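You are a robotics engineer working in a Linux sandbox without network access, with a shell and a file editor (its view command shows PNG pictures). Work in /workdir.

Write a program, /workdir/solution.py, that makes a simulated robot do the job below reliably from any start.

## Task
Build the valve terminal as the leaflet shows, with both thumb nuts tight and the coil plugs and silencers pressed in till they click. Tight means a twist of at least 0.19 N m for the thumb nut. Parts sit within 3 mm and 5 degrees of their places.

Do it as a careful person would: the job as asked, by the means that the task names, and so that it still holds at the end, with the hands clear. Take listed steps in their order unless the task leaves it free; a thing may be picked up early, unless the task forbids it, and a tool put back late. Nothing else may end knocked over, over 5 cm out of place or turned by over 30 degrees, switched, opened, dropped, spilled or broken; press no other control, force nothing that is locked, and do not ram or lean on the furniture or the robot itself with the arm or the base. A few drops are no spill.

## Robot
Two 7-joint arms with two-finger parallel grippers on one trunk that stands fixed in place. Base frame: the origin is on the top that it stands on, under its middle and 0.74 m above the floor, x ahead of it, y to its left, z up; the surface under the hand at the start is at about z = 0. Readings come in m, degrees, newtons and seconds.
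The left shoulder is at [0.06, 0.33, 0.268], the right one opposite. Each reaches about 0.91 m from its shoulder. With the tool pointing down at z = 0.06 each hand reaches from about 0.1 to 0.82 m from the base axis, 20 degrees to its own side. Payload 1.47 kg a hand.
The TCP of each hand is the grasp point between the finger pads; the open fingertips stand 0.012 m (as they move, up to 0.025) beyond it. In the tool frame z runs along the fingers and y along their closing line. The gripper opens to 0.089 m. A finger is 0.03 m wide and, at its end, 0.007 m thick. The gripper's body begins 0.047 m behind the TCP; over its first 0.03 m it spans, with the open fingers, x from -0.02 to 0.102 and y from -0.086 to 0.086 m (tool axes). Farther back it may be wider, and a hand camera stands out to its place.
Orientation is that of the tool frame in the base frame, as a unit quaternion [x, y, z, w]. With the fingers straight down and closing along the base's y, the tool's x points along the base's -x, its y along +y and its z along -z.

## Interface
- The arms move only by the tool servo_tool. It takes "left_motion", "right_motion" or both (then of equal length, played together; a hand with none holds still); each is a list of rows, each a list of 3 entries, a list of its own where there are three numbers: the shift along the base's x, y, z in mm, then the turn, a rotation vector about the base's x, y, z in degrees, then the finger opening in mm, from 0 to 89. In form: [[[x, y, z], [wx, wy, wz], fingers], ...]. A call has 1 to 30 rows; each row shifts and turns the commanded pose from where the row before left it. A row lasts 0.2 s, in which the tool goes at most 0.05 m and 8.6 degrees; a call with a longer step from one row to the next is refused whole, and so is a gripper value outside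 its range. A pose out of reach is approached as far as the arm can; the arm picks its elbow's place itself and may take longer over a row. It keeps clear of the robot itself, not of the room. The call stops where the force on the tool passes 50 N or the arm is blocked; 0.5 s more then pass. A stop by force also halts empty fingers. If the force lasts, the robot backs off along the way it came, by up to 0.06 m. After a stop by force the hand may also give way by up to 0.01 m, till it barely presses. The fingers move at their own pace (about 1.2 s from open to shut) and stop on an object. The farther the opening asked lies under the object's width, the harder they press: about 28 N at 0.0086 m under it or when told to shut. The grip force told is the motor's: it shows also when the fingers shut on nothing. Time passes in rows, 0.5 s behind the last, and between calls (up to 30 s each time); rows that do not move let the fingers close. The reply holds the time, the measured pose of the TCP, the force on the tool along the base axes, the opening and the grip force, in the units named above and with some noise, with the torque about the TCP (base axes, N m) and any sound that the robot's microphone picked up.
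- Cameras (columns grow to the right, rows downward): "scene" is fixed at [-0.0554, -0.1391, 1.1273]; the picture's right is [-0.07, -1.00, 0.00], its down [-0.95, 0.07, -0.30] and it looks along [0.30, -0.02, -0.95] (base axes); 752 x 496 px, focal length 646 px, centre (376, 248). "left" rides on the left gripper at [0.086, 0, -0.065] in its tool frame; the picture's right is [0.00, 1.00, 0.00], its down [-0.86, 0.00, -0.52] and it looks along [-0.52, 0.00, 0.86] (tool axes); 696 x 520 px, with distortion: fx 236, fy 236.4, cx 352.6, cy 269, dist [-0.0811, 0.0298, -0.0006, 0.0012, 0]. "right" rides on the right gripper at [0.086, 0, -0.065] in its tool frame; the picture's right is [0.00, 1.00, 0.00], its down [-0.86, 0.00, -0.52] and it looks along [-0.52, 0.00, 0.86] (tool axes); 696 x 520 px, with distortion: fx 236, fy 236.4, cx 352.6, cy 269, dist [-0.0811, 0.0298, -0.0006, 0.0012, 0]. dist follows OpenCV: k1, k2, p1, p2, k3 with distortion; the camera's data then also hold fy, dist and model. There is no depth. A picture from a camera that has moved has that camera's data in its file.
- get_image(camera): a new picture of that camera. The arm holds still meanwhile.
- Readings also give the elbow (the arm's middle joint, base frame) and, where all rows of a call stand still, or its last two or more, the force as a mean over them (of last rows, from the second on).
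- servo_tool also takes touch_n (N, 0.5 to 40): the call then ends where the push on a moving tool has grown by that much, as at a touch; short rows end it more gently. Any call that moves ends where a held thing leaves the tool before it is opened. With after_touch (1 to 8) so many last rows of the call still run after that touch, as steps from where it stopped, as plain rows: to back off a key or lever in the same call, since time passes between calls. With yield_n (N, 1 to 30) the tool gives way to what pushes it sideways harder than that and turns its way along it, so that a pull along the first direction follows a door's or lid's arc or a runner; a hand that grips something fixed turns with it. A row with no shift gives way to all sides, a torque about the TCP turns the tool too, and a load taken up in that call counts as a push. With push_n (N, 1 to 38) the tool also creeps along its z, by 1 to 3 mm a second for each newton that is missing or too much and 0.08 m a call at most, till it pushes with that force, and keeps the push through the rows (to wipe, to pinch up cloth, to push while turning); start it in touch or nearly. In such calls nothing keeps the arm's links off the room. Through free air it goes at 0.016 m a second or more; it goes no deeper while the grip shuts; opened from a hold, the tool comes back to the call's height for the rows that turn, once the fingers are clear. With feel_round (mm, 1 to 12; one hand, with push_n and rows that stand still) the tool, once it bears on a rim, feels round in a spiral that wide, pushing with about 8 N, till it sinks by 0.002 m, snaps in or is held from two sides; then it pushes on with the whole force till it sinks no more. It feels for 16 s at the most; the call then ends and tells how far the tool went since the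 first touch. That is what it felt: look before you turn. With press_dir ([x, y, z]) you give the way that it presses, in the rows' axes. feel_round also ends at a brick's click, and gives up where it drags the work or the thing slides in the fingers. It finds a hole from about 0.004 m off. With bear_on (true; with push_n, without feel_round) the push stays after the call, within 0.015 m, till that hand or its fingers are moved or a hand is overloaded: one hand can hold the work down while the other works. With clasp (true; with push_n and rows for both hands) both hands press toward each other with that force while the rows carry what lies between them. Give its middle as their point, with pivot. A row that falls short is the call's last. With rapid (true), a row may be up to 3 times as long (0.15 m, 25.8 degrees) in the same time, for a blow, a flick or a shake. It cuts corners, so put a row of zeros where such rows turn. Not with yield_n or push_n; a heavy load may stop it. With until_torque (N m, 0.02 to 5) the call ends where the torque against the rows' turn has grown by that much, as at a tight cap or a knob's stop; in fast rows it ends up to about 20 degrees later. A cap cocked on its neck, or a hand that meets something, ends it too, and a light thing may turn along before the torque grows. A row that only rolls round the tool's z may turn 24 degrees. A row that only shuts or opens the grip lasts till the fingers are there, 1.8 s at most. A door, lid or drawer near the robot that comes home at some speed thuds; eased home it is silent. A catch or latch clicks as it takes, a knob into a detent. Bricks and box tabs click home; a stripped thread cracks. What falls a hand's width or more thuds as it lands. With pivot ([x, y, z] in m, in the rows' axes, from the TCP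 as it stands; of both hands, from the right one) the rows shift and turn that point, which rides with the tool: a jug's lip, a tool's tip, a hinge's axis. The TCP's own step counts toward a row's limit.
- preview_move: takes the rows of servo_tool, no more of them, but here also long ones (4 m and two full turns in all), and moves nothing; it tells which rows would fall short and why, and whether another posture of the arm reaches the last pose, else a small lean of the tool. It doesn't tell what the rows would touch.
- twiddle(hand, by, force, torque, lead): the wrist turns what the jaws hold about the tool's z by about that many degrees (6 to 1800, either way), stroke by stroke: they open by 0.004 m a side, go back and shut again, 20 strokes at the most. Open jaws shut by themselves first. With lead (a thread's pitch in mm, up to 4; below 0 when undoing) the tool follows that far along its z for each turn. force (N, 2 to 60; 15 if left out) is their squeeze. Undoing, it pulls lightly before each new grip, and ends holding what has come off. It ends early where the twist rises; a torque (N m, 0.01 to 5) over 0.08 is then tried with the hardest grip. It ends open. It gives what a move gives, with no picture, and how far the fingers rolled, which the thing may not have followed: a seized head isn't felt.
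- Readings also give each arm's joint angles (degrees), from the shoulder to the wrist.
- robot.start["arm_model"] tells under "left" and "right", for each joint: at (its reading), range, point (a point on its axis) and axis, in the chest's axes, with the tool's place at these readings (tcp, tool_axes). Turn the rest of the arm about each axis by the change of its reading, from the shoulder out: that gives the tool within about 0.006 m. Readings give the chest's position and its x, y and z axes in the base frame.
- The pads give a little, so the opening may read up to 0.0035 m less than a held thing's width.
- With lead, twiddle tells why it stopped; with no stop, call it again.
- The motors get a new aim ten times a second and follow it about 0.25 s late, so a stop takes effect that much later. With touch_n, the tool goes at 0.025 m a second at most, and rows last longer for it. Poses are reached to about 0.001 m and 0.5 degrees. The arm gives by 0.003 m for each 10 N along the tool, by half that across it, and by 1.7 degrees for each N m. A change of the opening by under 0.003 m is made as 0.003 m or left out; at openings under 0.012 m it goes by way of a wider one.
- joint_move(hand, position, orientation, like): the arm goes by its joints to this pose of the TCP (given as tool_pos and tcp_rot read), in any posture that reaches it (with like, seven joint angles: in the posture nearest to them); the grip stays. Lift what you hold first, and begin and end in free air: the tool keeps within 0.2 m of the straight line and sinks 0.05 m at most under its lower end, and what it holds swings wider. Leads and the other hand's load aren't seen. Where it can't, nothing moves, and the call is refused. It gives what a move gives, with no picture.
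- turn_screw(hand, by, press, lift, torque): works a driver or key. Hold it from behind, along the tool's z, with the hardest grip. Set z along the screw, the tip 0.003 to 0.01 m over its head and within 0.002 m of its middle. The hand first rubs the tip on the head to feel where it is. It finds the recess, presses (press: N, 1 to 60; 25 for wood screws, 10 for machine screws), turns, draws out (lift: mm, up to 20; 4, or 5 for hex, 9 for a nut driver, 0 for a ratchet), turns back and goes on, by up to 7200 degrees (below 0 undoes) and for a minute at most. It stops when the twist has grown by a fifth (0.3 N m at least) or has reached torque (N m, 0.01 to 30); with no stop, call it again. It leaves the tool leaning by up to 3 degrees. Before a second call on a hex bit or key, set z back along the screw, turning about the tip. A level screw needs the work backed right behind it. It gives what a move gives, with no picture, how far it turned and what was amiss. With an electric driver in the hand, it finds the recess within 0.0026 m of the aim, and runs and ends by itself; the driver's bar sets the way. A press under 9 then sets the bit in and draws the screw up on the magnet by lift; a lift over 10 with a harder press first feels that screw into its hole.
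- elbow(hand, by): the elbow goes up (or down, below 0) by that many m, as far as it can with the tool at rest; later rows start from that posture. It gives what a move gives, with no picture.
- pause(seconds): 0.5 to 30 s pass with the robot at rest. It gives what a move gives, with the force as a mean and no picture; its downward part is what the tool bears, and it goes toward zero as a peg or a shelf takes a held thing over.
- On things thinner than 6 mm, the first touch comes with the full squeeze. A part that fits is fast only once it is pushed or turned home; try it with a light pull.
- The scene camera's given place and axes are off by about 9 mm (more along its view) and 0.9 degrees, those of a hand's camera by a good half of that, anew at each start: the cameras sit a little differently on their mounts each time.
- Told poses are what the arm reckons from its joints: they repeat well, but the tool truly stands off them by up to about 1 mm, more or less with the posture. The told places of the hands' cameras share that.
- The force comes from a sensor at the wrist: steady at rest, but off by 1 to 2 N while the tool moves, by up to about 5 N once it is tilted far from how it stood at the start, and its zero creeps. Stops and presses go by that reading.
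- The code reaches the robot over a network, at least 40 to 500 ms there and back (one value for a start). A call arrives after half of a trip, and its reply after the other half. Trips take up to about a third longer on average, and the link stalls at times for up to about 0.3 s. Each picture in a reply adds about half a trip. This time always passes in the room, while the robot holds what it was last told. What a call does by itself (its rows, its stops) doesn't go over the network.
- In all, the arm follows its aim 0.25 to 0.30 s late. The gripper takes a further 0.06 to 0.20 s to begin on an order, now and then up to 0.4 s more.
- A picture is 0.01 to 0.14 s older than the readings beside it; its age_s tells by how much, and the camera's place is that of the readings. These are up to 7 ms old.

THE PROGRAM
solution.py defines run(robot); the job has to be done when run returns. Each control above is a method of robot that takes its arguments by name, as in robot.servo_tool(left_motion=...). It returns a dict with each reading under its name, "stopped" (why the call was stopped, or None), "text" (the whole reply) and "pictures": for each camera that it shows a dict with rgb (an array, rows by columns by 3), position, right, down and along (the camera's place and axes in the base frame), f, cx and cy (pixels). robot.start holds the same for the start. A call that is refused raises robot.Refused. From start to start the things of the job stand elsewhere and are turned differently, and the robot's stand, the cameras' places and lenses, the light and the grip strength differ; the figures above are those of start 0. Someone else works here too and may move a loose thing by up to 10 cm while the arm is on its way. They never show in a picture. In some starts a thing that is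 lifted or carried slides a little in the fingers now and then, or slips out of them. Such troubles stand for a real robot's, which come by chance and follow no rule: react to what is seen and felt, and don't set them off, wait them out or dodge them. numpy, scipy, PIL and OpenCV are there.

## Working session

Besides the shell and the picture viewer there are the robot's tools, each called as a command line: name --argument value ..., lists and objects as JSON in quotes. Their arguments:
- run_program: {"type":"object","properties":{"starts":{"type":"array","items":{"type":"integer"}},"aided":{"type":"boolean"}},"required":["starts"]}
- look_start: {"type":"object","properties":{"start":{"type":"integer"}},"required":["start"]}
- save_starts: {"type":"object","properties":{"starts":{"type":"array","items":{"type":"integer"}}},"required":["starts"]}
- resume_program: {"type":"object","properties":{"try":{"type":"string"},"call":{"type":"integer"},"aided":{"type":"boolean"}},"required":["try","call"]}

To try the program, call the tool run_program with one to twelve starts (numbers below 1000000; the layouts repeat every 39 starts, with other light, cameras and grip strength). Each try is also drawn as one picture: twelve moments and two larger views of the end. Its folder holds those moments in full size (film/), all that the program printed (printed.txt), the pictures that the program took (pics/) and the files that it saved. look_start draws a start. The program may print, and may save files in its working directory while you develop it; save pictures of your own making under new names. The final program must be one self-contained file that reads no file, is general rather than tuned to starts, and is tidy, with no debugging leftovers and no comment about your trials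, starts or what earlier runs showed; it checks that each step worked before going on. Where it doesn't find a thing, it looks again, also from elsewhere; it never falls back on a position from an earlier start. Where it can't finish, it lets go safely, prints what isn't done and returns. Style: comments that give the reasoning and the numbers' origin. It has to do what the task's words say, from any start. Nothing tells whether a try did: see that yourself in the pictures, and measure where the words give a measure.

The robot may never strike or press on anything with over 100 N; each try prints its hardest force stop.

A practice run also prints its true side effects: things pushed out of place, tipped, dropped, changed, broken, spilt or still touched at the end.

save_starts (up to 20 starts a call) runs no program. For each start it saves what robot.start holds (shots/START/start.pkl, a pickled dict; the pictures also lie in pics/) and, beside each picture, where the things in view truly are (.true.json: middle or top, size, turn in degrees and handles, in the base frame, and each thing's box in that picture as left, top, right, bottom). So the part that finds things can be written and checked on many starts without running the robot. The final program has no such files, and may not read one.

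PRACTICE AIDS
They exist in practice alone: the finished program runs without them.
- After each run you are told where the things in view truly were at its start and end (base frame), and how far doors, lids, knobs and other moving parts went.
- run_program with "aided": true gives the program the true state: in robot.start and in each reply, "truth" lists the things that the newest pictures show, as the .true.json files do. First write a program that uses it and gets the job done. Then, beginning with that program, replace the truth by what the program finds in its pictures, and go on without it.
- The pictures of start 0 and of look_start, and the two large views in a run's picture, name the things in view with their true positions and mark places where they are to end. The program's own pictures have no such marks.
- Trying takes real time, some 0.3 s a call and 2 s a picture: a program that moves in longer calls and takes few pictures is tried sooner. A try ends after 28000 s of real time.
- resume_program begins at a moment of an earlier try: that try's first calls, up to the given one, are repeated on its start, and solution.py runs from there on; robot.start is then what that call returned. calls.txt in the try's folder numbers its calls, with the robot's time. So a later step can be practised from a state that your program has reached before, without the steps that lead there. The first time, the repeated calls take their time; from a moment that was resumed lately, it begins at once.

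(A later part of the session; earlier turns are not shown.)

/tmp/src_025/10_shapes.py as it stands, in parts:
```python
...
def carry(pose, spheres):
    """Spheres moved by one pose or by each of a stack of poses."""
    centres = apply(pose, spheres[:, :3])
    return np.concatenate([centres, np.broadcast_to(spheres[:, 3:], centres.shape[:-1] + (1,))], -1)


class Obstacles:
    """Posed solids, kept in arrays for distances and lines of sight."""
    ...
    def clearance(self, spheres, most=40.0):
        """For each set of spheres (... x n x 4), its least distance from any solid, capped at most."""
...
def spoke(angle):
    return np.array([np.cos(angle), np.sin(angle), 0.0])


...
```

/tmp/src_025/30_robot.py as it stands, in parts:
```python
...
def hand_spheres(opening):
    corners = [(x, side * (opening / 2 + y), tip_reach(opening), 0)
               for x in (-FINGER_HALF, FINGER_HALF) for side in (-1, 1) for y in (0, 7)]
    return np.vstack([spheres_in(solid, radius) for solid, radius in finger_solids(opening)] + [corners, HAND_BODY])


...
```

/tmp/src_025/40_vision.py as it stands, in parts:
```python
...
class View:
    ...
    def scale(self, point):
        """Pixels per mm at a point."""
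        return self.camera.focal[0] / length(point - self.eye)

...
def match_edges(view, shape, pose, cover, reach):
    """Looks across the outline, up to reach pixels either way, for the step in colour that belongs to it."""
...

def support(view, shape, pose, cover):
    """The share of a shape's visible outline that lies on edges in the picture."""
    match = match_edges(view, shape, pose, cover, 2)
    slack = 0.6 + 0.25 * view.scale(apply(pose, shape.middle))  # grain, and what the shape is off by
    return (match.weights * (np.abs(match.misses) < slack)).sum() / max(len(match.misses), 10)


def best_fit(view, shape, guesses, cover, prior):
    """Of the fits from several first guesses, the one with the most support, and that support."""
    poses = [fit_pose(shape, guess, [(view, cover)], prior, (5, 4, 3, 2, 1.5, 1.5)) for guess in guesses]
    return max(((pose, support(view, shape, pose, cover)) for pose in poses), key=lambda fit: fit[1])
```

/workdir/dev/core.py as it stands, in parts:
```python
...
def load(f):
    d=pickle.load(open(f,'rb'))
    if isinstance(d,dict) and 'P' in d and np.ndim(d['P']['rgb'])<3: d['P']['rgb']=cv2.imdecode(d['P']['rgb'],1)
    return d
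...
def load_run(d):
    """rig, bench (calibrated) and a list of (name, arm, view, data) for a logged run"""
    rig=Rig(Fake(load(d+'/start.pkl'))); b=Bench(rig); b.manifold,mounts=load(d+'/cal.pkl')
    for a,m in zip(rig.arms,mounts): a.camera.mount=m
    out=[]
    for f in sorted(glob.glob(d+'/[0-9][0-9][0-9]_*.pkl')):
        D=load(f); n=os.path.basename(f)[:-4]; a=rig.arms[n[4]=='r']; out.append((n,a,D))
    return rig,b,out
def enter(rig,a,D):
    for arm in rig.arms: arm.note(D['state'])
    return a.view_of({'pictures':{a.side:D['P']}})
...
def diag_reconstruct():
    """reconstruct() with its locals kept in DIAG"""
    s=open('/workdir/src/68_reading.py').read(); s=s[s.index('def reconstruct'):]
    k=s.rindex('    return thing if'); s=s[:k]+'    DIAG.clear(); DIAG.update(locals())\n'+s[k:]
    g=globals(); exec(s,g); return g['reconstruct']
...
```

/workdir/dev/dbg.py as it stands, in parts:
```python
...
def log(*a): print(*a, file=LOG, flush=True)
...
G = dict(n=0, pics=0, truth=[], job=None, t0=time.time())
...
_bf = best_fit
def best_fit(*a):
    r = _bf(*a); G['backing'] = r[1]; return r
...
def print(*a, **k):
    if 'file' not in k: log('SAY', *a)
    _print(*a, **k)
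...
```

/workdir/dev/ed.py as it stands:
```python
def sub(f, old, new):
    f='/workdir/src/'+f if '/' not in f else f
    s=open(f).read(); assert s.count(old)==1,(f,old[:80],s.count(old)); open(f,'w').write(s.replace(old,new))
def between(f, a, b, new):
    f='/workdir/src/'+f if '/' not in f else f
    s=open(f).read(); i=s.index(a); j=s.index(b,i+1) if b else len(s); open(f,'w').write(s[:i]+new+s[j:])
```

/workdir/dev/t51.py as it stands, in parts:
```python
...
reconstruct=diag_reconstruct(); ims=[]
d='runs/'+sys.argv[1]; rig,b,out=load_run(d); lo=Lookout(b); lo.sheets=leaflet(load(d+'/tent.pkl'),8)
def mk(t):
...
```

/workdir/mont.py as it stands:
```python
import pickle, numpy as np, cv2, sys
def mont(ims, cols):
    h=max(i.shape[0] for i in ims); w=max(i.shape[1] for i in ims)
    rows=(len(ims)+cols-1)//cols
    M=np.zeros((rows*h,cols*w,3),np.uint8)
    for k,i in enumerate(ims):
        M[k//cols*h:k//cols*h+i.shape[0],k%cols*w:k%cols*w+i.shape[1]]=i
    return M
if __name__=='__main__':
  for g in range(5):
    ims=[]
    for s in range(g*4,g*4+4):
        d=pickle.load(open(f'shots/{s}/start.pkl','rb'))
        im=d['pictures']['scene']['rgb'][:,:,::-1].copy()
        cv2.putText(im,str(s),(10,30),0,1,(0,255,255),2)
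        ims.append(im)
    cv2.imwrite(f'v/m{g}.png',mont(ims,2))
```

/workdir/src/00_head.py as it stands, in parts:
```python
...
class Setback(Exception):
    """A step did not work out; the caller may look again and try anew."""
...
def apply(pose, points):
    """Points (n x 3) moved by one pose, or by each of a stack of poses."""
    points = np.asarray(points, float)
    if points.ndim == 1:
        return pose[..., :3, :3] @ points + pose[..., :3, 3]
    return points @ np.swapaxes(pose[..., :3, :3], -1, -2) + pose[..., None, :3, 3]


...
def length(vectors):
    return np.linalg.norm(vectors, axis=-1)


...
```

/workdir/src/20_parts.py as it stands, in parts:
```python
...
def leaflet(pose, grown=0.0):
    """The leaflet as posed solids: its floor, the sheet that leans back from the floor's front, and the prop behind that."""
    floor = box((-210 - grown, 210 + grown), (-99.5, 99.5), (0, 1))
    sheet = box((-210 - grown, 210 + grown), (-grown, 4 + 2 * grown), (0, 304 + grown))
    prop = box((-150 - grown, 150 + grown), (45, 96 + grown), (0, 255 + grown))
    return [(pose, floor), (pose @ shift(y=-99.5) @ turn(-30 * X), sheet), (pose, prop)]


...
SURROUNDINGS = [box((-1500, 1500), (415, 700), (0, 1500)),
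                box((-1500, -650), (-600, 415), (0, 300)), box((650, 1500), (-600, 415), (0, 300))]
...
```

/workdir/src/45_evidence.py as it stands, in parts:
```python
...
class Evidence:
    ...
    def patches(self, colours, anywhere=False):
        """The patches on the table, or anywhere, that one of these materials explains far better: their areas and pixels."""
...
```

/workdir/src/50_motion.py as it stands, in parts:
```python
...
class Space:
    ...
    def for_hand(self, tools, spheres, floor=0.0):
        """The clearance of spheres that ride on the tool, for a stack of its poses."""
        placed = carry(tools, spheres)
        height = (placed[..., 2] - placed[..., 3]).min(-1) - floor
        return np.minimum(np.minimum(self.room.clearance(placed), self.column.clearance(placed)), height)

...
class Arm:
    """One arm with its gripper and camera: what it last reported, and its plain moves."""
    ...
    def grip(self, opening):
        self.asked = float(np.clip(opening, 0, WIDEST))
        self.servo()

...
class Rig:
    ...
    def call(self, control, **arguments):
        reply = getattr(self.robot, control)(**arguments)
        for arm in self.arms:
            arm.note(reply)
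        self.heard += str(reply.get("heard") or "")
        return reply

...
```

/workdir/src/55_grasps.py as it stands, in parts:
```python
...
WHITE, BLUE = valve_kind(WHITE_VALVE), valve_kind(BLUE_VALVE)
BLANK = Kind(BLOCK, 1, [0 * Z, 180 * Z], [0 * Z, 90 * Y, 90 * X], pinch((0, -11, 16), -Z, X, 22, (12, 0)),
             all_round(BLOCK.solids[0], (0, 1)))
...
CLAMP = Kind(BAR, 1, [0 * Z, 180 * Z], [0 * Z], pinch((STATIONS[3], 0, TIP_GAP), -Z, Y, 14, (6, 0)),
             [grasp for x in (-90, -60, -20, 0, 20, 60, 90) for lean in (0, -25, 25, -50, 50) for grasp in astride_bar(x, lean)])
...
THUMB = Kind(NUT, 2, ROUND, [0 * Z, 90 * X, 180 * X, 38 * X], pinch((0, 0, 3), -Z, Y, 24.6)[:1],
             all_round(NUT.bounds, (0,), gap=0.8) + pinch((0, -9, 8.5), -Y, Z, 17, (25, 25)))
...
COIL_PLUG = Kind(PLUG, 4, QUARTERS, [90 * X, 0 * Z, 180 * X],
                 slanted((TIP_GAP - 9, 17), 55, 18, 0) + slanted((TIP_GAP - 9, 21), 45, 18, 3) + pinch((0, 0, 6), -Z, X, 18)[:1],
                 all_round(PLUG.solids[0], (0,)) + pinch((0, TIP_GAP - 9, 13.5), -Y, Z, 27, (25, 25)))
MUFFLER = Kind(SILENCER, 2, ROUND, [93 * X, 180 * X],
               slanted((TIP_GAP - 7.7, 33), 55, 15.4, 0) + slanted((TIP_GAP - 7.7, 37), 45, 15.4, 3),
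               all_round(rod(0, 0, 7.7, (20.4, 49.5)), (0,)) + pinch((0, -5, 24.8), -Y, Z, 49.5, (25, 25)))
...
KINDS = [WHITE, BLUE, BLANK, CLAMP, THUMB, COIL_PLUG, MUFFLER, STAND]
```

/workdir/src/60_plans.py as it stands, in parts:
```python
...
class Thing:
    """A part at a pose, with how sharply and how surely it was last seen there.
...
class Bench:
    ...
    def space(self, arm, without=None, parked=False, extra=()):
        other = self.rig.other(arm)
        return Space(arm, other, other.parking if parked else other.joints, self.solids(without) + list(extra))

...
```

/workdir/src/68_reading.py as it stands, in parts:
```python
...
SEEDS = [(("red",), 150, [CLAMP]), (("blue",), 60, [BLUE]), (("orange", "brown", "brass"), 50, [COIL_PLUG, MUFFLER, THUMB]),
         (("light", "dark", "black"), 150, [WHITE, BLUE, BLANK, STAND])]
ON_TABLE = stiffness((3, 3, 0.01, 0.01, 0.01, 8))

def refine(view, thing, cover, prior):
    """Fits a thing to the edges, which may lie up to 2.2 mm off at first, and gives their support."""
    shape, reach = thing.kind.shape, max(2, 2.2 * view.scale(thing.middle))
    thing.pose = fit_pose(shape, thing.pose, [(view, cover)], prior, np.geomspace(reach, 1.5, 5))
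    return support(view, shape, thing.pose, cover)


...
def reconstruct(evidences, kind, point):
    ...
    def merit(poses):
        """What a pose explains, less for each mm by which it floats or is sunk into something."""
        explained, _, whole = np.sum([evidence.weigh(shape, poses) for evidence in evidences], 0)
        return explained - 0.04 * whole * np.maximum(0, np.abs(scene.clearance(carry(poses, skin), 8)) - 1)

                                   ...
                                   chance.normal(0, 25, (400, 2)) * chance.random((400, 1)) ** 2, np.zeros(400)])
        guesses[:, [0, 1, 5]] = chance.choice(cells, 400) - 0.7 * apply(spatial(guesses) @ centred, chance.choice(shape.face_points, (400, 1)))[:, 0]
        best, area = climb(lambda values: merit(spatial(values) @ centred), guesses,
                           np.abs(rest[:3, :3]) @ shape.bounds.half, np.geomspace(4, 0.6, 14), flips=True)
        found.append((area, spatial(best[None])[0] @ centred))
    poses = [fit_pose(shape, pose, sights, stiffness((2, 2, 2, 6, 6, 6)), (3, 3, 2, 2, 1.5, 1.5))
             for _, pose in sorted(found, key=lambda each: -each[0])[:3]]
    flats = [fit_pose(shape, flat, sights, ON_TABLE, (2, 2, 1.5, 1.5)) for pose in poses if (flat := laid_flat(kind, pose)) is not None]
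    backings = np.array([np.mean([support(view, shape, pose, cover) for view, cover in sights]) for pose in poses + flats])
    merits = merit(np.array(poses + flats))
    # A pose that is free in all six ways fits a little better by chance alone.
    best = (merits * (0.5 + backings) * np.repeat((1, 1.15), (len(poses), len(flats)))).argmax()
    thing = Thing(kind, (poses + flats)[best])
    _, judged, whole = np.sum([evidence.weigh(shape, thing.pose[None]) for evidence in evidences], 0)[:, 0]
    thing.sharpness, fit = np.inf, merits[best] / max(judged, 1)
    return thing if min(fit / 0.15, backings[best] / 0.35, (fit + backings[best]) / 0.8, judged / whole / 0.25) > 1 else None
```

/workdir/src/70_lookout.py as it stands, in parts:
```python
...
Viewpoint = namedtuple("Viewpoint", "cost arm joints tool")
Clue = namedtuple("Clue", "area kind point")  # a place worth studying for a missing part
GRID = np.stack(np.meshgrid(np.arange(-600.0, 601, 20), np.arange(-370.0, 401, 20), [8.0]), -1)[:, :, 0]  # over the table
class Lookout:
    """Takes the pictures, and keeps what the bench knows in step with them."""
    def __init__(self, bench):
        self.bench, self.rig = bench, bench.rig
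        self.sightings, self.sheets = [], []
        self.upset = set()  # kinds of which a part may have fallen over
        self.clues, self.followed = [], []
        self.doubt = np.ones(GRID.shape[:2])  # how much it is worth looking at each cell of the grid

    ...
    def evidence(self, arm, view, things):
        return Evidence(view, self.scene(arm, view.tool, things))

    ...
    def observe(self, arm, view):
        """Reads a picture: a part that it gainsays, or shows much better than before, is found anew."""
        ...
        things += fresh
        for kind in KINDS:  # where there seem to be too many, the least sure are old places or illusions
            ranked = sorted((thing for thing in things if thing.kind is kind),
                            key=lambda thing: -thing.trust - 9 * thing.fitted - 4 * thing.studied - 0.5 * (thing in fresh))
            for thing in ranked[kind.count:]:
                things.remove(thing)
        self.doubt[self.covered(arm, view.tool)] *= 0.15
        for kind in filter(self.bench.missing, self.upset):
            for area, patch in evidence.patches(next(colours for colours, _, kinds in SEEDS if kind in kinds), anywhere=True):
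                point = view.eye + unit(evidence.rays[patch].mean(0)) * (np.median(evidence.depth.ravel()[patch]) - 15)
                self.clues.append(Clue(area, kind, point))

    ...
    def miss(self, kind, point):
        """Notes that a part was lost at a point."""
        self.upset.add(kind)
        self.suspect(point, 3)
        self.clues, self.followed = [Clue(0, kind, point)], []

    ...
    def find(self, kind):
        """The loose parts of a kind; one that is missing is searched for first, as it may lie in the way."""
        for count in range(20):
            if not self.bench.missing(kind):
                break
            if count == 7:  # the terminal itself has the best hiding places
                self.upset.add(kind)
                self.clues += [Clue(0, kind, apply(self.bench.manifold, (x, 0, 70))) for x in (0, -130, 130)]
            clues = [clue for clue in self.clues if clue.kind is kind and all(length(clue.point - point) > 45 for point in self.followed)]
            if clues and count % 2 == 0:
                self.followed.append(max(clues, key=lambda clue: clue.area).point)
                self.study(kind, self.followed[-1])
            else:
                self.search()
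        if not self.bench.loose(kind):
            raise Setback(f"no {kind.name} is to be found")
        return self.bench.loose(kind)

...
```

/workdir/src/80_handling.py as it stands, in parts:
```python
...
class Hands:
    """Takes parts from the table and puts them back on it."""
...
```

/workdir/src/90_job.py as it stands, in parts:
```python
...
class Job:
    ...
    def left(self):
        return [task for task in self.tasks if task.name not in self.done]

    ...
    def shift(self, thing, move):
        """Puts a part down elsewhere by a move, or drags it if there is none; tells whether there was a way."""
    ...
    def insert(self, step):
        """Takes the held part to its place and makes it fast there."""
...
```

View /workdir/v/outFalse.png

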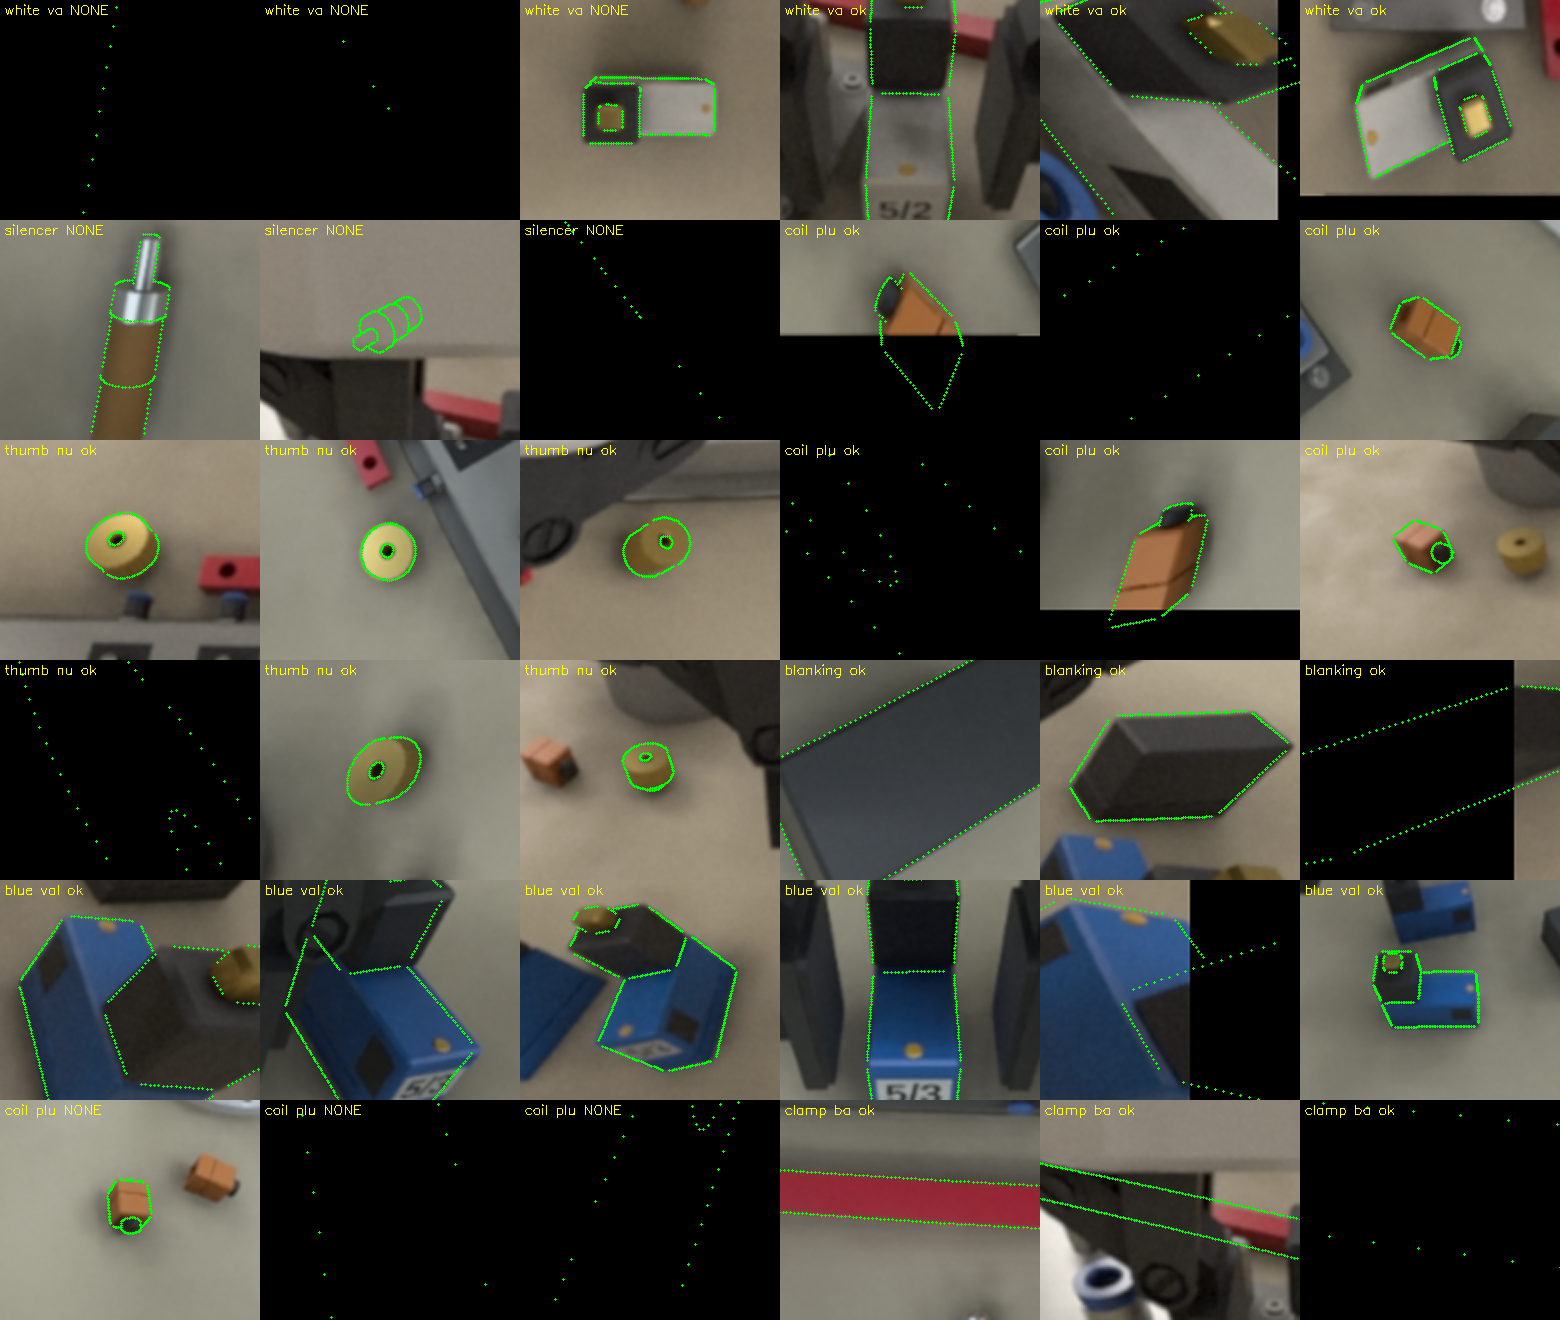

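```bash
cd /workdir; cat > /tmp/e6.py <<'EOF'
import sys; sys.path.insert(0,'dev')
from ed import *
between('40_vision.py','\n\n\n\ndef support','def best_fit','''

def support(shape, pose, sights):
    """The share of a shape's visible outline that lies on edges in the pictures."""
    hits = []
    for view, cover in sights:
        match = match_edges(view, shape, pose, cover, 2)
        slack = 0.6 + 0.25 * view.scale(apply(pose, shape.middle))  # grain, and what the shape is off by
        hits += list(match.weights * (np.abs(match.misses) < slack))
    return sum(hits) / max(len(hits), 10)


''')
sub('40_vision.py','support(view, shape, pose, cover))','support(shape, pose, [(view, cover)]))')
sub('68_reading.py','return support(view, shape, thing.pose, cover)','return support(shape, thing.pose, [(view, cover)])')
between('68_reading.py','    backings = np.array','    thing = Thing(kind, (poses','''    backings, merits = np.array([support(shape, pose, sights) for pose in poses + flats]), merit(np.array(poses + flats))
    # A pose that is free in all six ways fits better by chance alone, and needs something besides the table to lean on.
    propped = Obstacles(evidences[0].posed[1:]).clearance(carry(np.array(poses), skin)) < 2.5
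    best = (merits * (0.5 + backings) * np.append(np.where(propped, 0.85, 0.65), np.ones(len(flats)))).argmax()
''')
EOF
python /tmp/e6.py; cat > dev/stress.py <<'EOF'
# development only: lets parts fall on purpose, to practise the recovery
ST = dict(rng=None, done=set(), count=None, P=float(0.75))
_carry = Hands.carry_to
def _stress_carry(self, access):
    job = G['job']; name = job.left()[0].name
    if ST['rng'] is None: ST['rng'] = np.random.default_rng(int(abs(self.bench.manifold[0, 3]) * 1000) + SEED)
    rng = ST['rng']; ST['count'] = None
    if name not in ST['done'] and not ST.get('busy'):
        ST['done'].add(name)
        if rng.random() < CHANCE.get(self.hold.thing.kind.name, 0.5): ST['count'] = int(rng.choice([0, 1, 1, 2, 3, 9]))
    if ST['count'] == 0: _drop(self.hold.arm)
    _carry(self, access)
    if ST['count']: _drop(self.hold.arm)
def _drop(arm):
    ST['count'] = None; job = G['job']; h = job.hands.hold; rng = ST['rng']; sp = job.bench.space(arm)
    for _ in range(20):
        way = 22 * spoke(rng.uniform(0, 7)) + 3 * Z
        tools = np.array([shift(*(k * way)) @ arm.aim for k in range(1, 5)])
        if sp.for_hand(tools, np.vstack([hand_spheres(arm.opening + 10), arm.load])).min() > 8: break
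    else: way = 3 * Z
    log('FORCED DROP', h.thing.kind.name, arm.tool[:3, 3].round())
    rows = [[way.tolist(), [0, 0, 0], arm.opening + 12] for _ in range(4)]
    job.rig.call('servo_tool', **{arm.side + '_motion': rows}); arm.aim = shift(*(4 * way)) @ arm.aim
    arm.grip(0)
    raise Setback('forced drop')
_jump = Arm._jump
def _stress_jump(self, joints):
    r = _jump(self, joints); h = G['job'].hands.hold
    if r and h and h.arm is self and ST['count']:
        ST['count'] -= 1
        if ST['count'] == 0: _drop(self)
    return r
Hands.carry_to, Arm._jump = _stress_carry, _stress_jump
_recover = Hands.recover
def _stress_recover(self):
    ST['busy'] = True; ST['count'] = None
    try: _recover(self)
    finally: ST['busy'] = False
Hands.recover = _stress_recover
SEED = 0
CHANCE = {'white valve': 0.5, 'blue valve': 0.4, 'blanking block': 1, 'clamp bar': 0.8, 'thumb nut': 0.9, 'coil plug': 0.5, 'silencer': 0.6}
EOF
python build.py dev/dbg.py dev/stress.py; python -c "import solution"; rm -f log.txt; export OMP_NUM_THREADS=1; python dev/t51.py 025_start3 "[9]" | grep -v "^   " | cut -c1-60
```

```text
Traceback (most recent call last):
  File "/workdir/dev/t51.py", line 28, in <module>
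    g=DIAG['thing']; print('ok' if f else 'NONE',np.round(g.gap_to(th.pose),1),'fit %.2f back %.2f share %.2f'%(DIAG['fit'],DIAG['backings'][DIAG['best']],DIAG['judged']/DIAG['whole']),'merit',DIAG['merits'].round(),DIAG['backings'],'true',DIAG['merit'](th.pose[None]).round(),np.mean([support(v,th.kind.shape,th.pose,c) for v,c in DIAG['sights']]).round(2))
                                                                                                                                                                                                                                                                                              ~~~~~~~^^^^^^^^^^^^^^^^^^^^^^^^^^^
TypeError: support() takes 3 positional arguments but 4 were given
```

```bash
cd /workdir; sed -i "s/np.mean(\[support(v,th.kind.shape,th.pose,c) for v,c in DIAG\['sights'\]\]).round(2)/round(support(th.kind.shape,th.pose,DIAG['sights']),2)/" dev/t51.py; export OMP_NUM_THREADS=1; python dev/t51.py 025_start3 "[9]" | grep -v "^   " | cut -c1-60; cat > /tmp/smoke.py <<'EOF'
import sys; sys.path.insert(0,'/workdir/dev')
from core import *
# smoke test of observe with clues on logged pictures
KK={k.name:k for k in KINDS}
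d='runs/025_start3'; rig,b,out=load_run(d); lo=Lookout(b); lo.sheets=leaflet(load(d+'/tent.pkl'),8)
b.fixtures=[(b.manifold,x) for x in SURROUNDINGS]+lo.sheets
def mk(t):
    x=Thing(KK[t[0]],t[1]); x.fitted=t[2]; x.sharpness=t[3]; x.trust=t[4]; return x
for i in (15,30,45,60,75,90,105,120):
    n,a,D=out[i]
    if D['hold']: n,a,D=out[i+2]
    b.things[:]=[mk(t) for t in D['things']]; v=enter(rig,a,D); ev=lo.evidence(a,v,b.things)
    print(n,bool(D['hold']),[(cols[0],sorted([round(x[0]) for x in ev.patches(cols,True)])[::-1][:5]) for cols,_,_ in SEEDS])
    lo.upset=set(KINDS); lo.observe(a,v)
EOF
python /tmp/smoke.py
```

```text
ok [0.9 0.8] fit 0.84 back 0.79 share 0.30 merit [1495. 1251
ok [0.4 1.2] fit 0.78 back 0.57 share 0.87 merit [6319. 6177
ok [4.  8.7] fit 0.76 back 0.47 share 0.58 merit [755. 750. 
ok [1.7 2.4] fit 0.77 back 0.72 share 0.51 merit [520. 437. 
ok [1.2 3. ] fit 0.79 back 0.75 share 0.86 merit [ 968. 1014
ok [1.3 0.9] fit 0.55 back 0.83 share 0.59 merit [376. 303. 
ok [0.1 1. ] fit 0.80 back 0.71 share 0.55 merit [593. 575. 
ok [1.3 0.2] fit 0.84 back 0.67 share 0.85 merit [7540. 7479
ok [1.6 1.2] fit 0.63 back 0.55 share 0.79 merit [6761. 6782
ok [1.1 1.4] fit 0.42 back 0.65 share 0.79 merit [3499. 3621
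ok [  5.  178.8] fit 0.65 back 0.81 share 0.40 merit [274. 2
ok [4.6 3. ] fit 0.47 back 0.96 share 0.57 merit [2625. 1448
016_l False [('red', []), ('blue', []), ('orange', []), ('light', [2655, 1273, 188, 138, 60])]
031_l False [('red', []), ('blue', []), ('orange', []), ('light', [327, 238, 236, 151, 102])]
046_l False [('red', []), ('blue', []), ('orange', []), ('light', [213, 177, 54])]
061_r False [('red', []), ('blue', []), ('orange', []), ('light', [3427, 459, 73])]
076_r False [('red', []), ('blue', []), ('orange', [212, 98]), ('light', [3338, 401, 357, 109, 78])]
093_r False [('red', []), ('blue', []), ('orange', []), ('light', [586, 560, 315, 281, 248])]
106_r False [('red', []), ('blue', []), ('orange', [165]), ('light', [4362, 1215, 196, 143, 108])]
121_r False [('red', []), ('blue', []), ('orange', []), ('light', [1999, 174, 80, 77, 69])]
```

```bash
cd /workdir; cat > /tmp/e7.py <<'EOF'
import sys; sys.path.insert(0,'dev')
from ed import *
sub('68_reading.py','ON_TABLE = ','''# The one material by which a part gives itself away on other ground than the table.
TELLTALE = {WHITE: "black", BLUE: "blue", BLANK: "black", CLAMP: "red", THUMB: "brass", COIL_PLUG: "orange", MUFFLER: "brown"}
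ON_TABLE = ''')
sub('70_lookout.py','evidence.patches(next(colours for colours, _, kinds in SEEDS if kind in kinds), anywhere=True)','evidence.patches([TELLTALE[kind]], anywhere=True)')
sub('70_lookout.py','''                self.clues.append(Clue(area, kind, point))''','''                self.clues.append(Clue(min(area, 400) / (100 + length(point - self.last_loss)), kind, point))''')
sub('70_lookout.py','"area kind point"','"weight kind point"')
sub('70_lookout.py','clue.area','clue.weight')
sub('70_lookout.py','''        self.clues, self.followed = [], []
''','''        self.clues, self.followed, self.last_loss = [], [], 0 * Z
''')
sub('70_lookout.py','''self.clues, self.followed = [Clue(0, kind, point)], []''','''self.clues, self.followed, self.last_loss = [Clue(0, kind, point)], [], point''')
EOF
python /tmp/e7.py; python build.py dev/dbg.py dev/stress.py; python -c "import solution"; rm -f log.txt
```

```text
(no output)
```

run_program --starts '[3,13]' --aided true

```text
start 3: the program ran to its end; ended at 1339 s after 664 calls; force stops 0; side effects: none; picture: runs/026_start3/film.png
truly, at the start (base frame, m): solenoid valve middle [0.301, 0.28, 0.03], turned 109.0 degrees; solenoid valve middle [0.295, 0.441, 0.03], turned -89.0 degrees; solenoid valve middle [0.093, 0.172, 0.03], turned -2.0 degrees; solenoid valve middle [0.302, 0.371, 0.03], turned -76.0 degrees; blanking block middle [0.207, 0.401, 0.015], turned -155.0 degrees; clamp bar middle [0.239, 0.142, 0.005], turned -91.0 degrees; thumb nut middle [0.104, -0.001, 0.009], turned 83.0 degrees; thumb nut middle [0.227, -0.025, 0.009], turned -75.0 degrees; silencer middle [0.163, 0.147, 0.008], turned 101.0 degrees; silencer middle [0.352, -0.418, 0.008], turned -99.0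 degrees; coil plug middle [0.216, -0.259, 0.009], turned 53.0 degrees; coil plug middle [0.39, -0.122, 0.009], turned -68.0 degrees; coil plug middle [0.098, -0.057, 0.009], turned 63.0 degrees; coil plug middle [0.157, -0.247, 0.009], turned 121.0 degrees; leaflet middle [0.566, 0.068, 0.133], turned -82.0 degrees; silencer holder middle [0.395, -0.22, 0.009], turned -90.0 degrees
truly, at the end (base frame, m): 
making room: the clamp bar is no longer there
making room: the clamp bar is no longer there
making room: the clamp bar is no longer there
fitting the white valve in station 1: forced drop
fitting the white valve in station 1: the hand did not get through (stopped in row 2 (right hand): the held thing left the tool)
fitting the white valve in station 3: the hand did not get through (stopped in row 3 (left hand): the held thing left the tool)
fitting the blanking block in station 4: the hand did not get through (stopped in row 4 (left hand): the held thing left the tool)
fitting the blanking block in station 4: forced drop
fitting the blanking block in station 4: the blanking block does not go in
fitting the blanking block in station 4: the blanking block does not go in
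fitting the blanking block in station 4: the blanking block does not go in
fitting the blanking block in station 4: the blanking block does not go in
fitting the blanking block in station 4: the blanking block does not go in
Stopped: fitting the blanking block in station 4 does not succeed. Not done: fitting the blanking block in station 4, fitting the clamp bar, fitting the left thumb nut, fitting the right thumb nut, tightening the right thumb nut, tightening the left thumb nut, retightening the right thumb nut, fitting the coil plug in station 1, pressing in the coil plug in station 1, fitting the coil plug in station 2, pressing in the coil plug in station 2, fitting the coil plug in station 3, pressing in the coil plug in station 3, fitting the coil plug in station 5, pressing in the coil plug in station 5, fitting the left silencer, pressing in the left silencer, fitting the right silencer, pressing in the right silencer.
real 2022 cpu 218 sim 1339 calls 664 pics 127 fitted 4

start 13: the program ran to its end; ended at 2918 s after 1345 calls; force stops 0; side effects: none; picture: runs/026_start13/film.png
truly, at the start (base frame, m): solenoid valve middle [0.488, 0.408, 0.03], turned -138.0 degrees; solenoid valve middle [0.091, 0.036, 0.03], turned -103.0 degrees; solenoid valve middle [0.416, 0.149, 0.03], turned -155.0 degrees; solenoid valve middle [0.18, 0.322, 0.03], turned 8.0 degrees; blanking block middle [0.247, 0.302, 0.015], turned 145.0 degrees; clamp bar middle [0.217, 0.087, 0.005], turned -99.0 degrees; thumb nut middle [0.381, -0.351, 0.009], turned 12.0 degrees; thumb nut middle [0.489, -0.217, 0.009], turned -62.0 degrees; silencer middle [0.257, -0.342, 0.008], turned -8.0 degrees; silencer middle [0.395, 0.001, 0.008], turned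 -16.0 degrees; coil plug middle [0.214, -0.26, 0.009], turned 107.0 degrees; coil plug middle [0.395, -0.088, 0.009], turned 83.0 degrees; coil plug middle [0.124, -0.023, 0.009], turned -75.0 degrees; coil plug middle [0.158, -0.281, 0.009], turned 53.0 degrees; leaflet middle [0.566, 0.041, 0.133], turned -86.0 degrees; silencer holder middle [0.395, -0.22, 0.009], turned -90.0 degrees
truly, at the end (base frame, m): solenoid valve middle [0.3, 0.07, 0.06], turned -90.0 degrees; solenoid valve middle [0.3, 0.106, 0.06], turned -90.0 degrees; solenoid valve middle [0.3, 0.142, 0.06], turned -90.0 degrees; solenoid valve middle [0.3, -0.002, 0.06], turned -90.0 degrees; blanking block middle [0.3, 0.034, 0.045], turned -90.0 degrees; clamp bar middle [0.289, 0.069, 0.065], turned -90.0 degrees; thumb nut middle [0.288, 0.192, 0.078], turned 5.0 degrees; thumb nut middle [0.288, -0.052, 0.078], turned 162.0 degrees; silencer middle [0.318, 0.225, 0.057], turned -86.0 degrees; silencer middle [0.318, -0.085, 0.057], turned 139.0 degrees; coil plug middle [0.316, 0.07, 0.095], turned -1.0 degrees; coil plug middle [0.316, 0.142, 0.096], turned 0.0 degrees; coil plug middle [0.316, -0.002, 0.095], turned 1.0 degrees; coil plug middle [0.316, 0.106, 0.096], turned -180.0 degrees
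fitting the white valve in station 3: forced drop
fitting the blanking block in station 4: forced drop
fitting the blanking block in station 4: no free way for the arm
fitting the blanking block in station 4: the blanking block lies otherwise than it seemed
fitting the clamp bar: forced drop
fitting the left thumb nut: forced drop
fitting the left thumb nut: the fingers did not close on the thumb nut as they should
fitting the right thumb nut: the thumb nut lies otherwise than it seemed
fitting the right thumb nut: the fingers did not close on the thumb nut as they should
fitting the right thumb nut: forced drop
fitting the right thumb nut: the thumb nut is not between the fingers
fitting the coil plug in station 3: forced drop
fitting the coil plug in station 5: forced drop
fitting the left silencer: forced drop
real 3917 cpu 394 sim 2918 calls 1345 pics 253 fitted 14
```

```bash
cd /workdir; grep -vE "^  #" runs/026_start3/log.txt | grep -vE "manifold \[|hold vs" | cut -c1-230 | head -150
```

```text
   obs 7 things 7.8s  +clamp(240,143,5|-91 s0.7 t2.0) +white(93,172,30|-2 s0.7 t2.2) +white(302,280,30|110 s1.0 t2.6) +thumb(228,-25,9|158 s0.6 t2.3) +thumb(104,-1,9|6 s0.6 t2.2) +coil (392,-123,9|24 s0.5 t2.1) +silen(162,147,8|-9
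   obs 13 things 7.1s  +holde(396,-221,9|90 s0.7 t2.4) +blue (302,371,30|-73 s0.5 t2.0) +blank(208,400,15|26 s0.5 t2.3) +coil (392,-123,9|23 s0.8 t2.4) +coil (160,-253,9|28 s0.5 t1.9) +coil (99,-58,9|153 s0.6 t2.0) +coil (217,-260
   obs 13 things 2.2s  +thumb(228,-25,9|111 s0.8 t2.3) +coil (98,-58,9|153 s0.7 t2.4)
   obs 14 things 0.6s  +blue (296,438,30|-87 s0.3 t1.8)
   obs 14 things 2.5s  +thumb(103,-2,9|-39 s0.8 t2.3)
   obs 14 things 0.2s  
BEGUN M [300.61  69.69] -90.0 8 tent [568.91  69.09] [array([ 2.29, -1.71, -6.23,  0.03,  0.02, -0.21]), array([  5.78,   3.77, -14.88,   0.38,  -0.13,  -0.16])]
SEARCH
   obs 14 things 2.7s  +blank(206,401,15|-155 s0.8 t2.6) +blue (301,371,30|-76 s0.7 t2.3) +blue (295,441,30|-89 s0.9 t2.3)
SEARCH
   obs 15 things 3.4s  +holde(395,-221,9|-90 s1.0 t2.8) +coil (157,-248,9|-150 s0.7 t2.4) +coil (215,-260,9|144 s0.8 t2.5) +silen(351,-418,8|-9 s0.7 t2.0)
DRAG clamp bar [240. 143.   5.] right way [-22.  33.   0.] tool z [ 0.  0. -1.] cost 20
   obs 15 things 3.8s -clamp(240,143,5|-91 s0.0 t2.0) +white(94,171,30|-2 s1.1 t2.5) +clamp(241,179,5|89 s0.7 t2.2) +silen(163,147,8|-95 s1.2 t2.1)
SAY making room: the clamp bar is no longer there
   obs 15 things 2.4s  
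AGAIN making room 115s
   obs 15 things 2.4s -clamp(241,179,5|89 s0.7 t2.2) +white(302,280,30|109 s1.4 t2.7) +clamp(240,143,5|89 s1.1 t2.4)
INSPECTED clamp bar [241.25 178.6    5.05]
AGAIN making room 127s
DRAG clamp bar [240. 143.   5.] right way [-22.  33.   0.] tool z [ 0.  0. -1.] cost 18
   obs 15 things 2.2s -clamp(240,143,5|89 s0.0 t2.4) +clamp(241,202,5|-91 s0.7 t2.2)
SAY making room: the clamp bar is no longer there
   obs 15 things 2.3s  
AGAIN making room 141s
DRAG clamp bar [241. 202.   5.] right way [-22. -33.   0.] tool z [ 0.  0. -1.] cost 18
   obs 15 things 1.4s -clamp(241,202,5|-91 s0.0 t2.2) +clamp(240,143,5|-91 s1.0 t2.1)
SAY making room: the clamp bar is no longer there
   obs 15 things 1.1s  
AGAIN making room 161s
DRAG clamp bar [240. 143.   5.] right way [-22.  33.   0.] tool z [ 0.  0. -1.] cost 18
   obs 15 things 3.4s  +clamp(240,142,5|-91 s0.9 t2.2)
   obs 15 things 6.8s  +blank(208,402,15|25 s1.0 t2.7) +blue (303,372,30|-75 s0.9 t2.6) +clamp(222,171,5|89 s0.8 t2.2)
   truth after [('mp bar', array([-19.1,  27.4,  -0. ]), -91.0, 0), ('lencer', array([-77.1,   4.4,   3. ]), 101.0, 93)]
AGAIN making room 189s
DONE making room 189s
PICK white valve [302. 280.  30.] right fits cost 0 0 2 real 319
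   obs 15 things 4.5s  +white(301,280,30|113 s1.2 t2.4) +blue (303,371,30|-75 s1.2 t2.5)
   low 0.84 [ 0.36 -0.36  0.2 ] truth [(' valve', array([-0.7,  0.4,  0.2]), 109.0, 0)]
FORCED DROP white valve [308. 235. 132.]
SAY fitting the white valve in station 1: forced drop
   obs 15 things 1.7s  +white(354,388,11|-160 s1.0 t2.7) +blue (296,441,30|-89 s1.1 t2.4)
AGAIN fitting the white valve in station 1 219s
STUDY white valve [354. 388.  25.] 3 views -> (array([354.9, 387.4,  14.3]), 'up', array([-0.98, -0.17, -0.03]), 'yaw -88') 4s truth [(' valve', array([-0.9,  0.6, -3.3]), 176.0, 90)]
INSPECTED white valve [354.16 388.27  10.9 ]
AGAIN fitting the white valve in station 1 247s
DRAG white valve [355. 387.  14.] right way [69. 14.  0.] tool z [ 0.21  0.37 -0.91] cost 16
   low 0.55 [-0.47 -0.38  0.  ] truth [(' valve', array([-0.5,  1. , -3.3]), 176.0, 90)]
   obs 15 things 3.0s -blue (303,371,30|-75 s1.2 t2.5) +white(420,402,11|99 s1.3 t2.8) +blue (295,367,30|-68 s1.0 t2.0)
   truth after [(' valve', array([64.1, 14.6, -3.3]), 130.0, 90), (' valve', array([-59.9, -19.4,  15.7]), -67.0, 0)]
AGAIN fitting the white valve in station 1 284s
PICK white valve [ 94. 171.  30.] right STAGE to [401.  90.   0.] cost 24 1 4 real 465
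   obs 15 things 2.5s  +white(94,172,30|-3 s1.2 t2.6)
   low 0.92 [-0.21 -0.13  0.44] truth [(' valve', array([-0.4,  0.2, -0. ]), -2.0, 0)]
   measure 0.47 [ 0.19 -0.27 -0.8  -0.   -0.   -0.01] truth [(' valve', array([-0.5, -0.1, -6.7]), -90.0, 2)]
SAY fitting the white valve in station 1: the hand did not get through (stopped in row 2 (right hand): the held thing left the tool)
   obs 14 things 1.4s  
AGAIN fitting the white valve in station 1 319s
STUDY white valve [401.  74.  60.] 3 views -> (array([395.5,  50.3,  10.9]), 'up', array([-1., -0., -0.]), 'yaw 95') 4s truth [(' valve', array([-0.5, -0.3,  0.1]), 74.0, 90)]
PICK white valve [396.  50.  11.] left STAGE to [181. -90.   0.] cost 24 1 12 real 542
   low 0.97 [ 0.14 -1.47  0.36] truth [(' valve', array([-0.7,  1.2, -0.3]), 74.0, 90)]
   low 0.88 [-0.33  0.43 -0.08] truth [(' valve', array([-0.3,  0.8, -0.2]), 74.0, 90)]
   measure 0.75 [-0.66 -0.54  1.19  0.03  0.02  0.  ] truth [(' valve', array([0.5, 0.9, 0.8]), 135.0, 0)]
   obs 15 things 1.8s  +white(179,-91,30|135 s1.3 t2.7) +coil (97,-59,9|154 s1.0 t2.7)
AGAIN fitting the white valve in station 1 385s
PICK white valve [179. -91.  30.] right fits cost 0 18 2 real 614
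   obs 15 things 3.1s  +white(181,-89,30|135 s1.2 t2.5) +thumb(104,-0,9|161 s1.0 t2.5) +thumb(228,-25,9|35 s1.3 t2.6)
   low 0.57 [-0.14 -0.33  0.14] truth [(' valve', array([-1. , -0.3,  0.3]), 135.0, 0)]
   measure 0.81 [-0.01 -0.07 -0.33  0.   -0.   -0.  ] truth [(' valve', array([ 0.5,  0.3, -1.1]), -90.0, 0)]
   measure 0.82 [-0.   -0.04 -0.04  0.01 -0.   -0.01] truth [(' valve', array([ 0.1, -0.1, -1.2]), -90.0, 0)]
SEAT white valve in station 1 True from [-0.08 -0.05  9.15 -0.13 -0.22 -0.02] to [-0.58 -0.35  0.65  0.44 -0.1  -0.03]
   locate 0.3 b 0.98 [(' valve', array([-0.6,  0.3,  0.4]), -90.0, 0)]
DONE fitting the white valve in station 1 436s
PICK blue valve [295. 367.  30.] left fits cost 0 33 24 real 694
   obs 15 things 2.7s  +blank(207,402,15|25 s1.3 t2.9) +blue (296,368,30|-67 s1.3 t2.3)
   low 0.90 [-0.19 -0.27  0.23] truth [(' valve', array([-0.5,  0.2,  0.2]), -67.0, 0)]
   measure 0.70 [ 0.01 -0.65  2.45 -0.02  0.    0.02] truth [(' valve', array([ 0.5,  1.8, -0.5]), -90.0, 5)]
   measure 0.68 [ 0.01 -0.17  0.31 -0.    0.    0.  ] truth [(' valve', array([ 1.1,  1.6, -0.1]), -90.0, 5)]
SEAT blue valve in station 2 True from [ 0.    0.09  9.13 -0.03  0.05  0.17] to [ 0.9  -0.21  1.13 -0.03 -0.29  0.28]
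   locate 0.7 b 0.92 [(' valve', array([-0.6,  0.3,  0.4]), -90.0, 0)]
DONE fitting the blue valve in station 2 483s
PICK white valve [420. 402.  11.] left STAGE to [421. 370.   0.] cost 24 2 6 real 759
   obs 15 things 1.3s  +white(419,402,11|-165 s1.5 t2.5)
   low 0.69 [0.05 0.62 0.16] truth [(' valve', array([ 0.4, -0.4, -0.1]), 130.0, 90)]
   measure 0.67 [-0.51 -0.74  0.95 -0.    0.01  0.  ] truth [(' valve', array([-0.8,  0.3,  1.5]), -90.0, 0)]
   obs 15 things 1.2s  +white(422,369,30|-90 s1.3 t2.7)
AGAIN fitting the white valve in station 3 519s
PICK white valve [422. 369.  30.] left fits cost 12 4 19 real 810
   obs 15 things 1.9s  +white(421,369,30|-90 s1.3 t2.6)
   low 0.69 [-0.24  0.4   0.16] truth [(' valve', array([-0.3, -0.3,  0.2]), -90.0, 0)]
SAY fitting the white valve in station 3: the hand did not get through (stopped in row 3 (left hand): the held thing left the tool)
   obs 15 things 1.3s  +white(422,380,30|-100 s1.5 t2.6)
AGAIN fitting the white valve in station 3 541s
STUDY white valve [422. 380.  62.] 3 views -> (array([422.3, 379. ,  29.6]), 'up', array([0., 0., 1.]), 'yaw -101') 3s truth [(' valve', array([-0.3,  1. ,  0.4]), -101.0, 0)]
INSPECTED white valve [422.24 379.85  29.6 ]
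AGAIN fitting the white valve in station 3 558s
PICK white valve [422. 379.  30.] left fits cost 12 3 19 real 866
   low 0.92 [0.29 0.65 0.09] truth [(' valve', array([-0.6,  0.3,  0.3]), -101.0, 0)]
   low 0.78 [-0.02  0.37  0.38] truth [(' valve', array([-0.6, -0.1, -0.1]), -101.0, 0)]
   measure 0.60 [ 0.01 -0.34  0.93  0.01 -0.   -0.01] truth [(' valve', array([ 0.8,  0.2, -0.4]), -90.0, 0)]
   measure 0.71 [ 0.   -0.05  0.18  0.02  0.   -0.  ] truth [(' valve', array([ 0.5, -0.1, -0.1]), -90.0, 0)]
SEAT white valve in station 3 True from [ 0.26  0.12  9.75  0.21  0.03 -0.12] to [ 0.56 -0.18 -0.65  0.09 -0.08 -0.12]
   locate 0.5 b 0.94 [(' valve', array([-0.6,  0.3,  0.4]), -90.0, 0)]
DONE fitting the white valve in station 3 592s
PICK blue valve [296. 441.  30.] left fits cost 12 25 0 real 914
   obs 15 things 0.9s  +blue (295,441,30|-89 s1.3 t2.6)
   low 0.91 [ 0.41 -0.05  0.42] truth [(' valve', array([-0.7, -0.3, -0. ]), -89.0, 0)]
   measure 0.78 [ 0.01 -0.5   0.35  0.03  0.   -0.01] truth [(' valve', array([ 0.9,  0.5, -0.1]), -90.0, 0)]
   measure 0.84 [ 0.01 -0.09  0.01  0.01  0.   -0.  ] truth [(' valve', array([0.6, 0.3, 0.1]), -90.0, 0)]
SEAT blue valve in station 5 True from [-0.01 -0.32  9.61  0.27  0.18 -0.27] to [ 0.19 -0.22 -0.39  0.27  0.06 -0.27]
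   locate 1.0 b 0.91 [(' valve', array([-0.6,  0.3,  0.4]), -90.0, 0)]
DONE fitting the blue valve in station 5 626s
PICK blanking block [207. 402.  15.] left STAGE to [401.  10.   0.] cost 24 10 12 real 965
   obs 15 things 0.6s  +blank(206,401,15|-155 s1.4 t2.9)
   low 0.94 [-0.31  0.05  0.12] truth [(' block', array([ 1.1, -0.4, -0.1]), -155.0, 0)]
SAY fitting the blanking block in station 4: the hand did not get through (stopped in row 4 (left hand): the held thing left the tool)
   obs 15 things 0.7s  +blank(196,396,15|-1 s1.4 t2.9)
AGAIN fitting the blanking block in station 4 647s
STUDY blanking block [196. 396.  33.] 3 views -> (array([196.9, 396.4,  15. ]), 'up', array([-0.,  0.,  1.]), 'yaw 179') 2s truth [(' block', array([ 0.1, -0.4, -0. ]), -1.0, 180)]
INSPECTED blanking block [196.37 396.43  15.  ]
AGAIN fitting the blanking block in station 4 658s
PICK blanking block [197. 396.  15.] left STAGE to [420. 390.   0.] cost 20 15 11 real 1009
   low 0.80 [0.17 0.65 0.08] truth [(' block', array([-0.1, -1. , -0.1]), -1.0, 180)]
   low 0.89 [0.11 0.15 0.11] truth [(' block', array([-0.2, -1.2, -0.2]), -1.0, 180)]
FORCED DROP blanking block [430. 400. 103.]
SAY fitting the blanking block in station 4: forced drop
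   obs 14 things 0.2s  
AGAIN fitting the blanking block in station 4 694s
STUDY blanking block [303. 247.  23.] 3 views -> None 2s truth []
   obs 14 things 0.2s  
   obs 14 things 1.2s  +clamp(222,170,5|89 s1.2 t2.3)
   obs 15 things 1.0s  +blank(413,385,15|-43 s0.8 t2.6)
STUDY blanking block [413. 385.  33.] 3 views -> (array([412.3, 383.4,  15. ]), 'up', array([-0.,  0.,  1.]), 'yaw 136') 2s truth [(' block', array([-0.3,  0.6,  0. ]), -44.0, 180)]
INSPECTED blanking block [412.52 384.65  15.  ]
AGAIN fitting the blanking block in station 4 759s
PICK blanking block [412. 383.  15.] left fits cost 0 2 18 real 1135
   low 1.00 [-0.61  0.34  0.16] truth [(' block', array([ 0.3,  0.2, -0.2]), -44.0, 180)]
   low 1.00 [-0.29  0.33  0.32] truth [(' block', array([ 0.6, -0.1, -0.5]), -44.0, 180)]
   measure 0.84 [ 0.01 -0.69  0.88 -0.01  0.    0.  ] truth [(' block', array([-0.5,  1.3, -0. ]), 90.0, 179)]
   measure 0.73 [ 0.01 -0.01  0.05 -0.   -0.    0.  ] truth [(' block', array([-0.6,  1.2, -0.4]), 90.0, 180)]
SEAT blanking block in station 4 False from [-0.12  0.17  8.41  0.03 -0.12  0.24] to [-1.72 -2.23  6.41 -0.09 -0.24 -0.11]
   measure 0.75 [ 0.01  0.   -0.01 -0.   -0.    0.  ] truth [(' block', array([-0.1,  1.3, -0.2]), 90.0, 179)]
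SEAT blanking block in station 4 False from [ 0.41 -0.45  8.42  0.14  0.33 -0.1 ] to [-0.79 -2.75  6.72  0.26  0.21  0.24]
   measure 0.73 [ 0.    0.01 -0.02 -0.01 -0.    0.01] truth [(' block', array([-0. ,  0.9,  0.1]), 90.0, 180)]
SEAT blanking block in station 4 False from [ 0.2  -0.07  8.25  0.03 -0.12 -0.43] to [-1.   -2.67  6.55 -0.08  0.1  -0.09]
SAY fitting the blanking block in station 4: the blanking block does not go in
   measure 0.82 [ 0.01 -0.03  0.02 -0.   -0.   -0.01] truth [(' block', array([-1.3,  0.8, -0.3]), 135.0, 180)]
   obs 15 things 1.0s  +blank(400,108,15|-45 s1.3 t2.8)
   obs 15 things 1.0s  
AGAIN fitting the blanking block in station 4 875s
PICK blanking block [400. 108.  15.] left fits cost 0 0 16 real 1322
```

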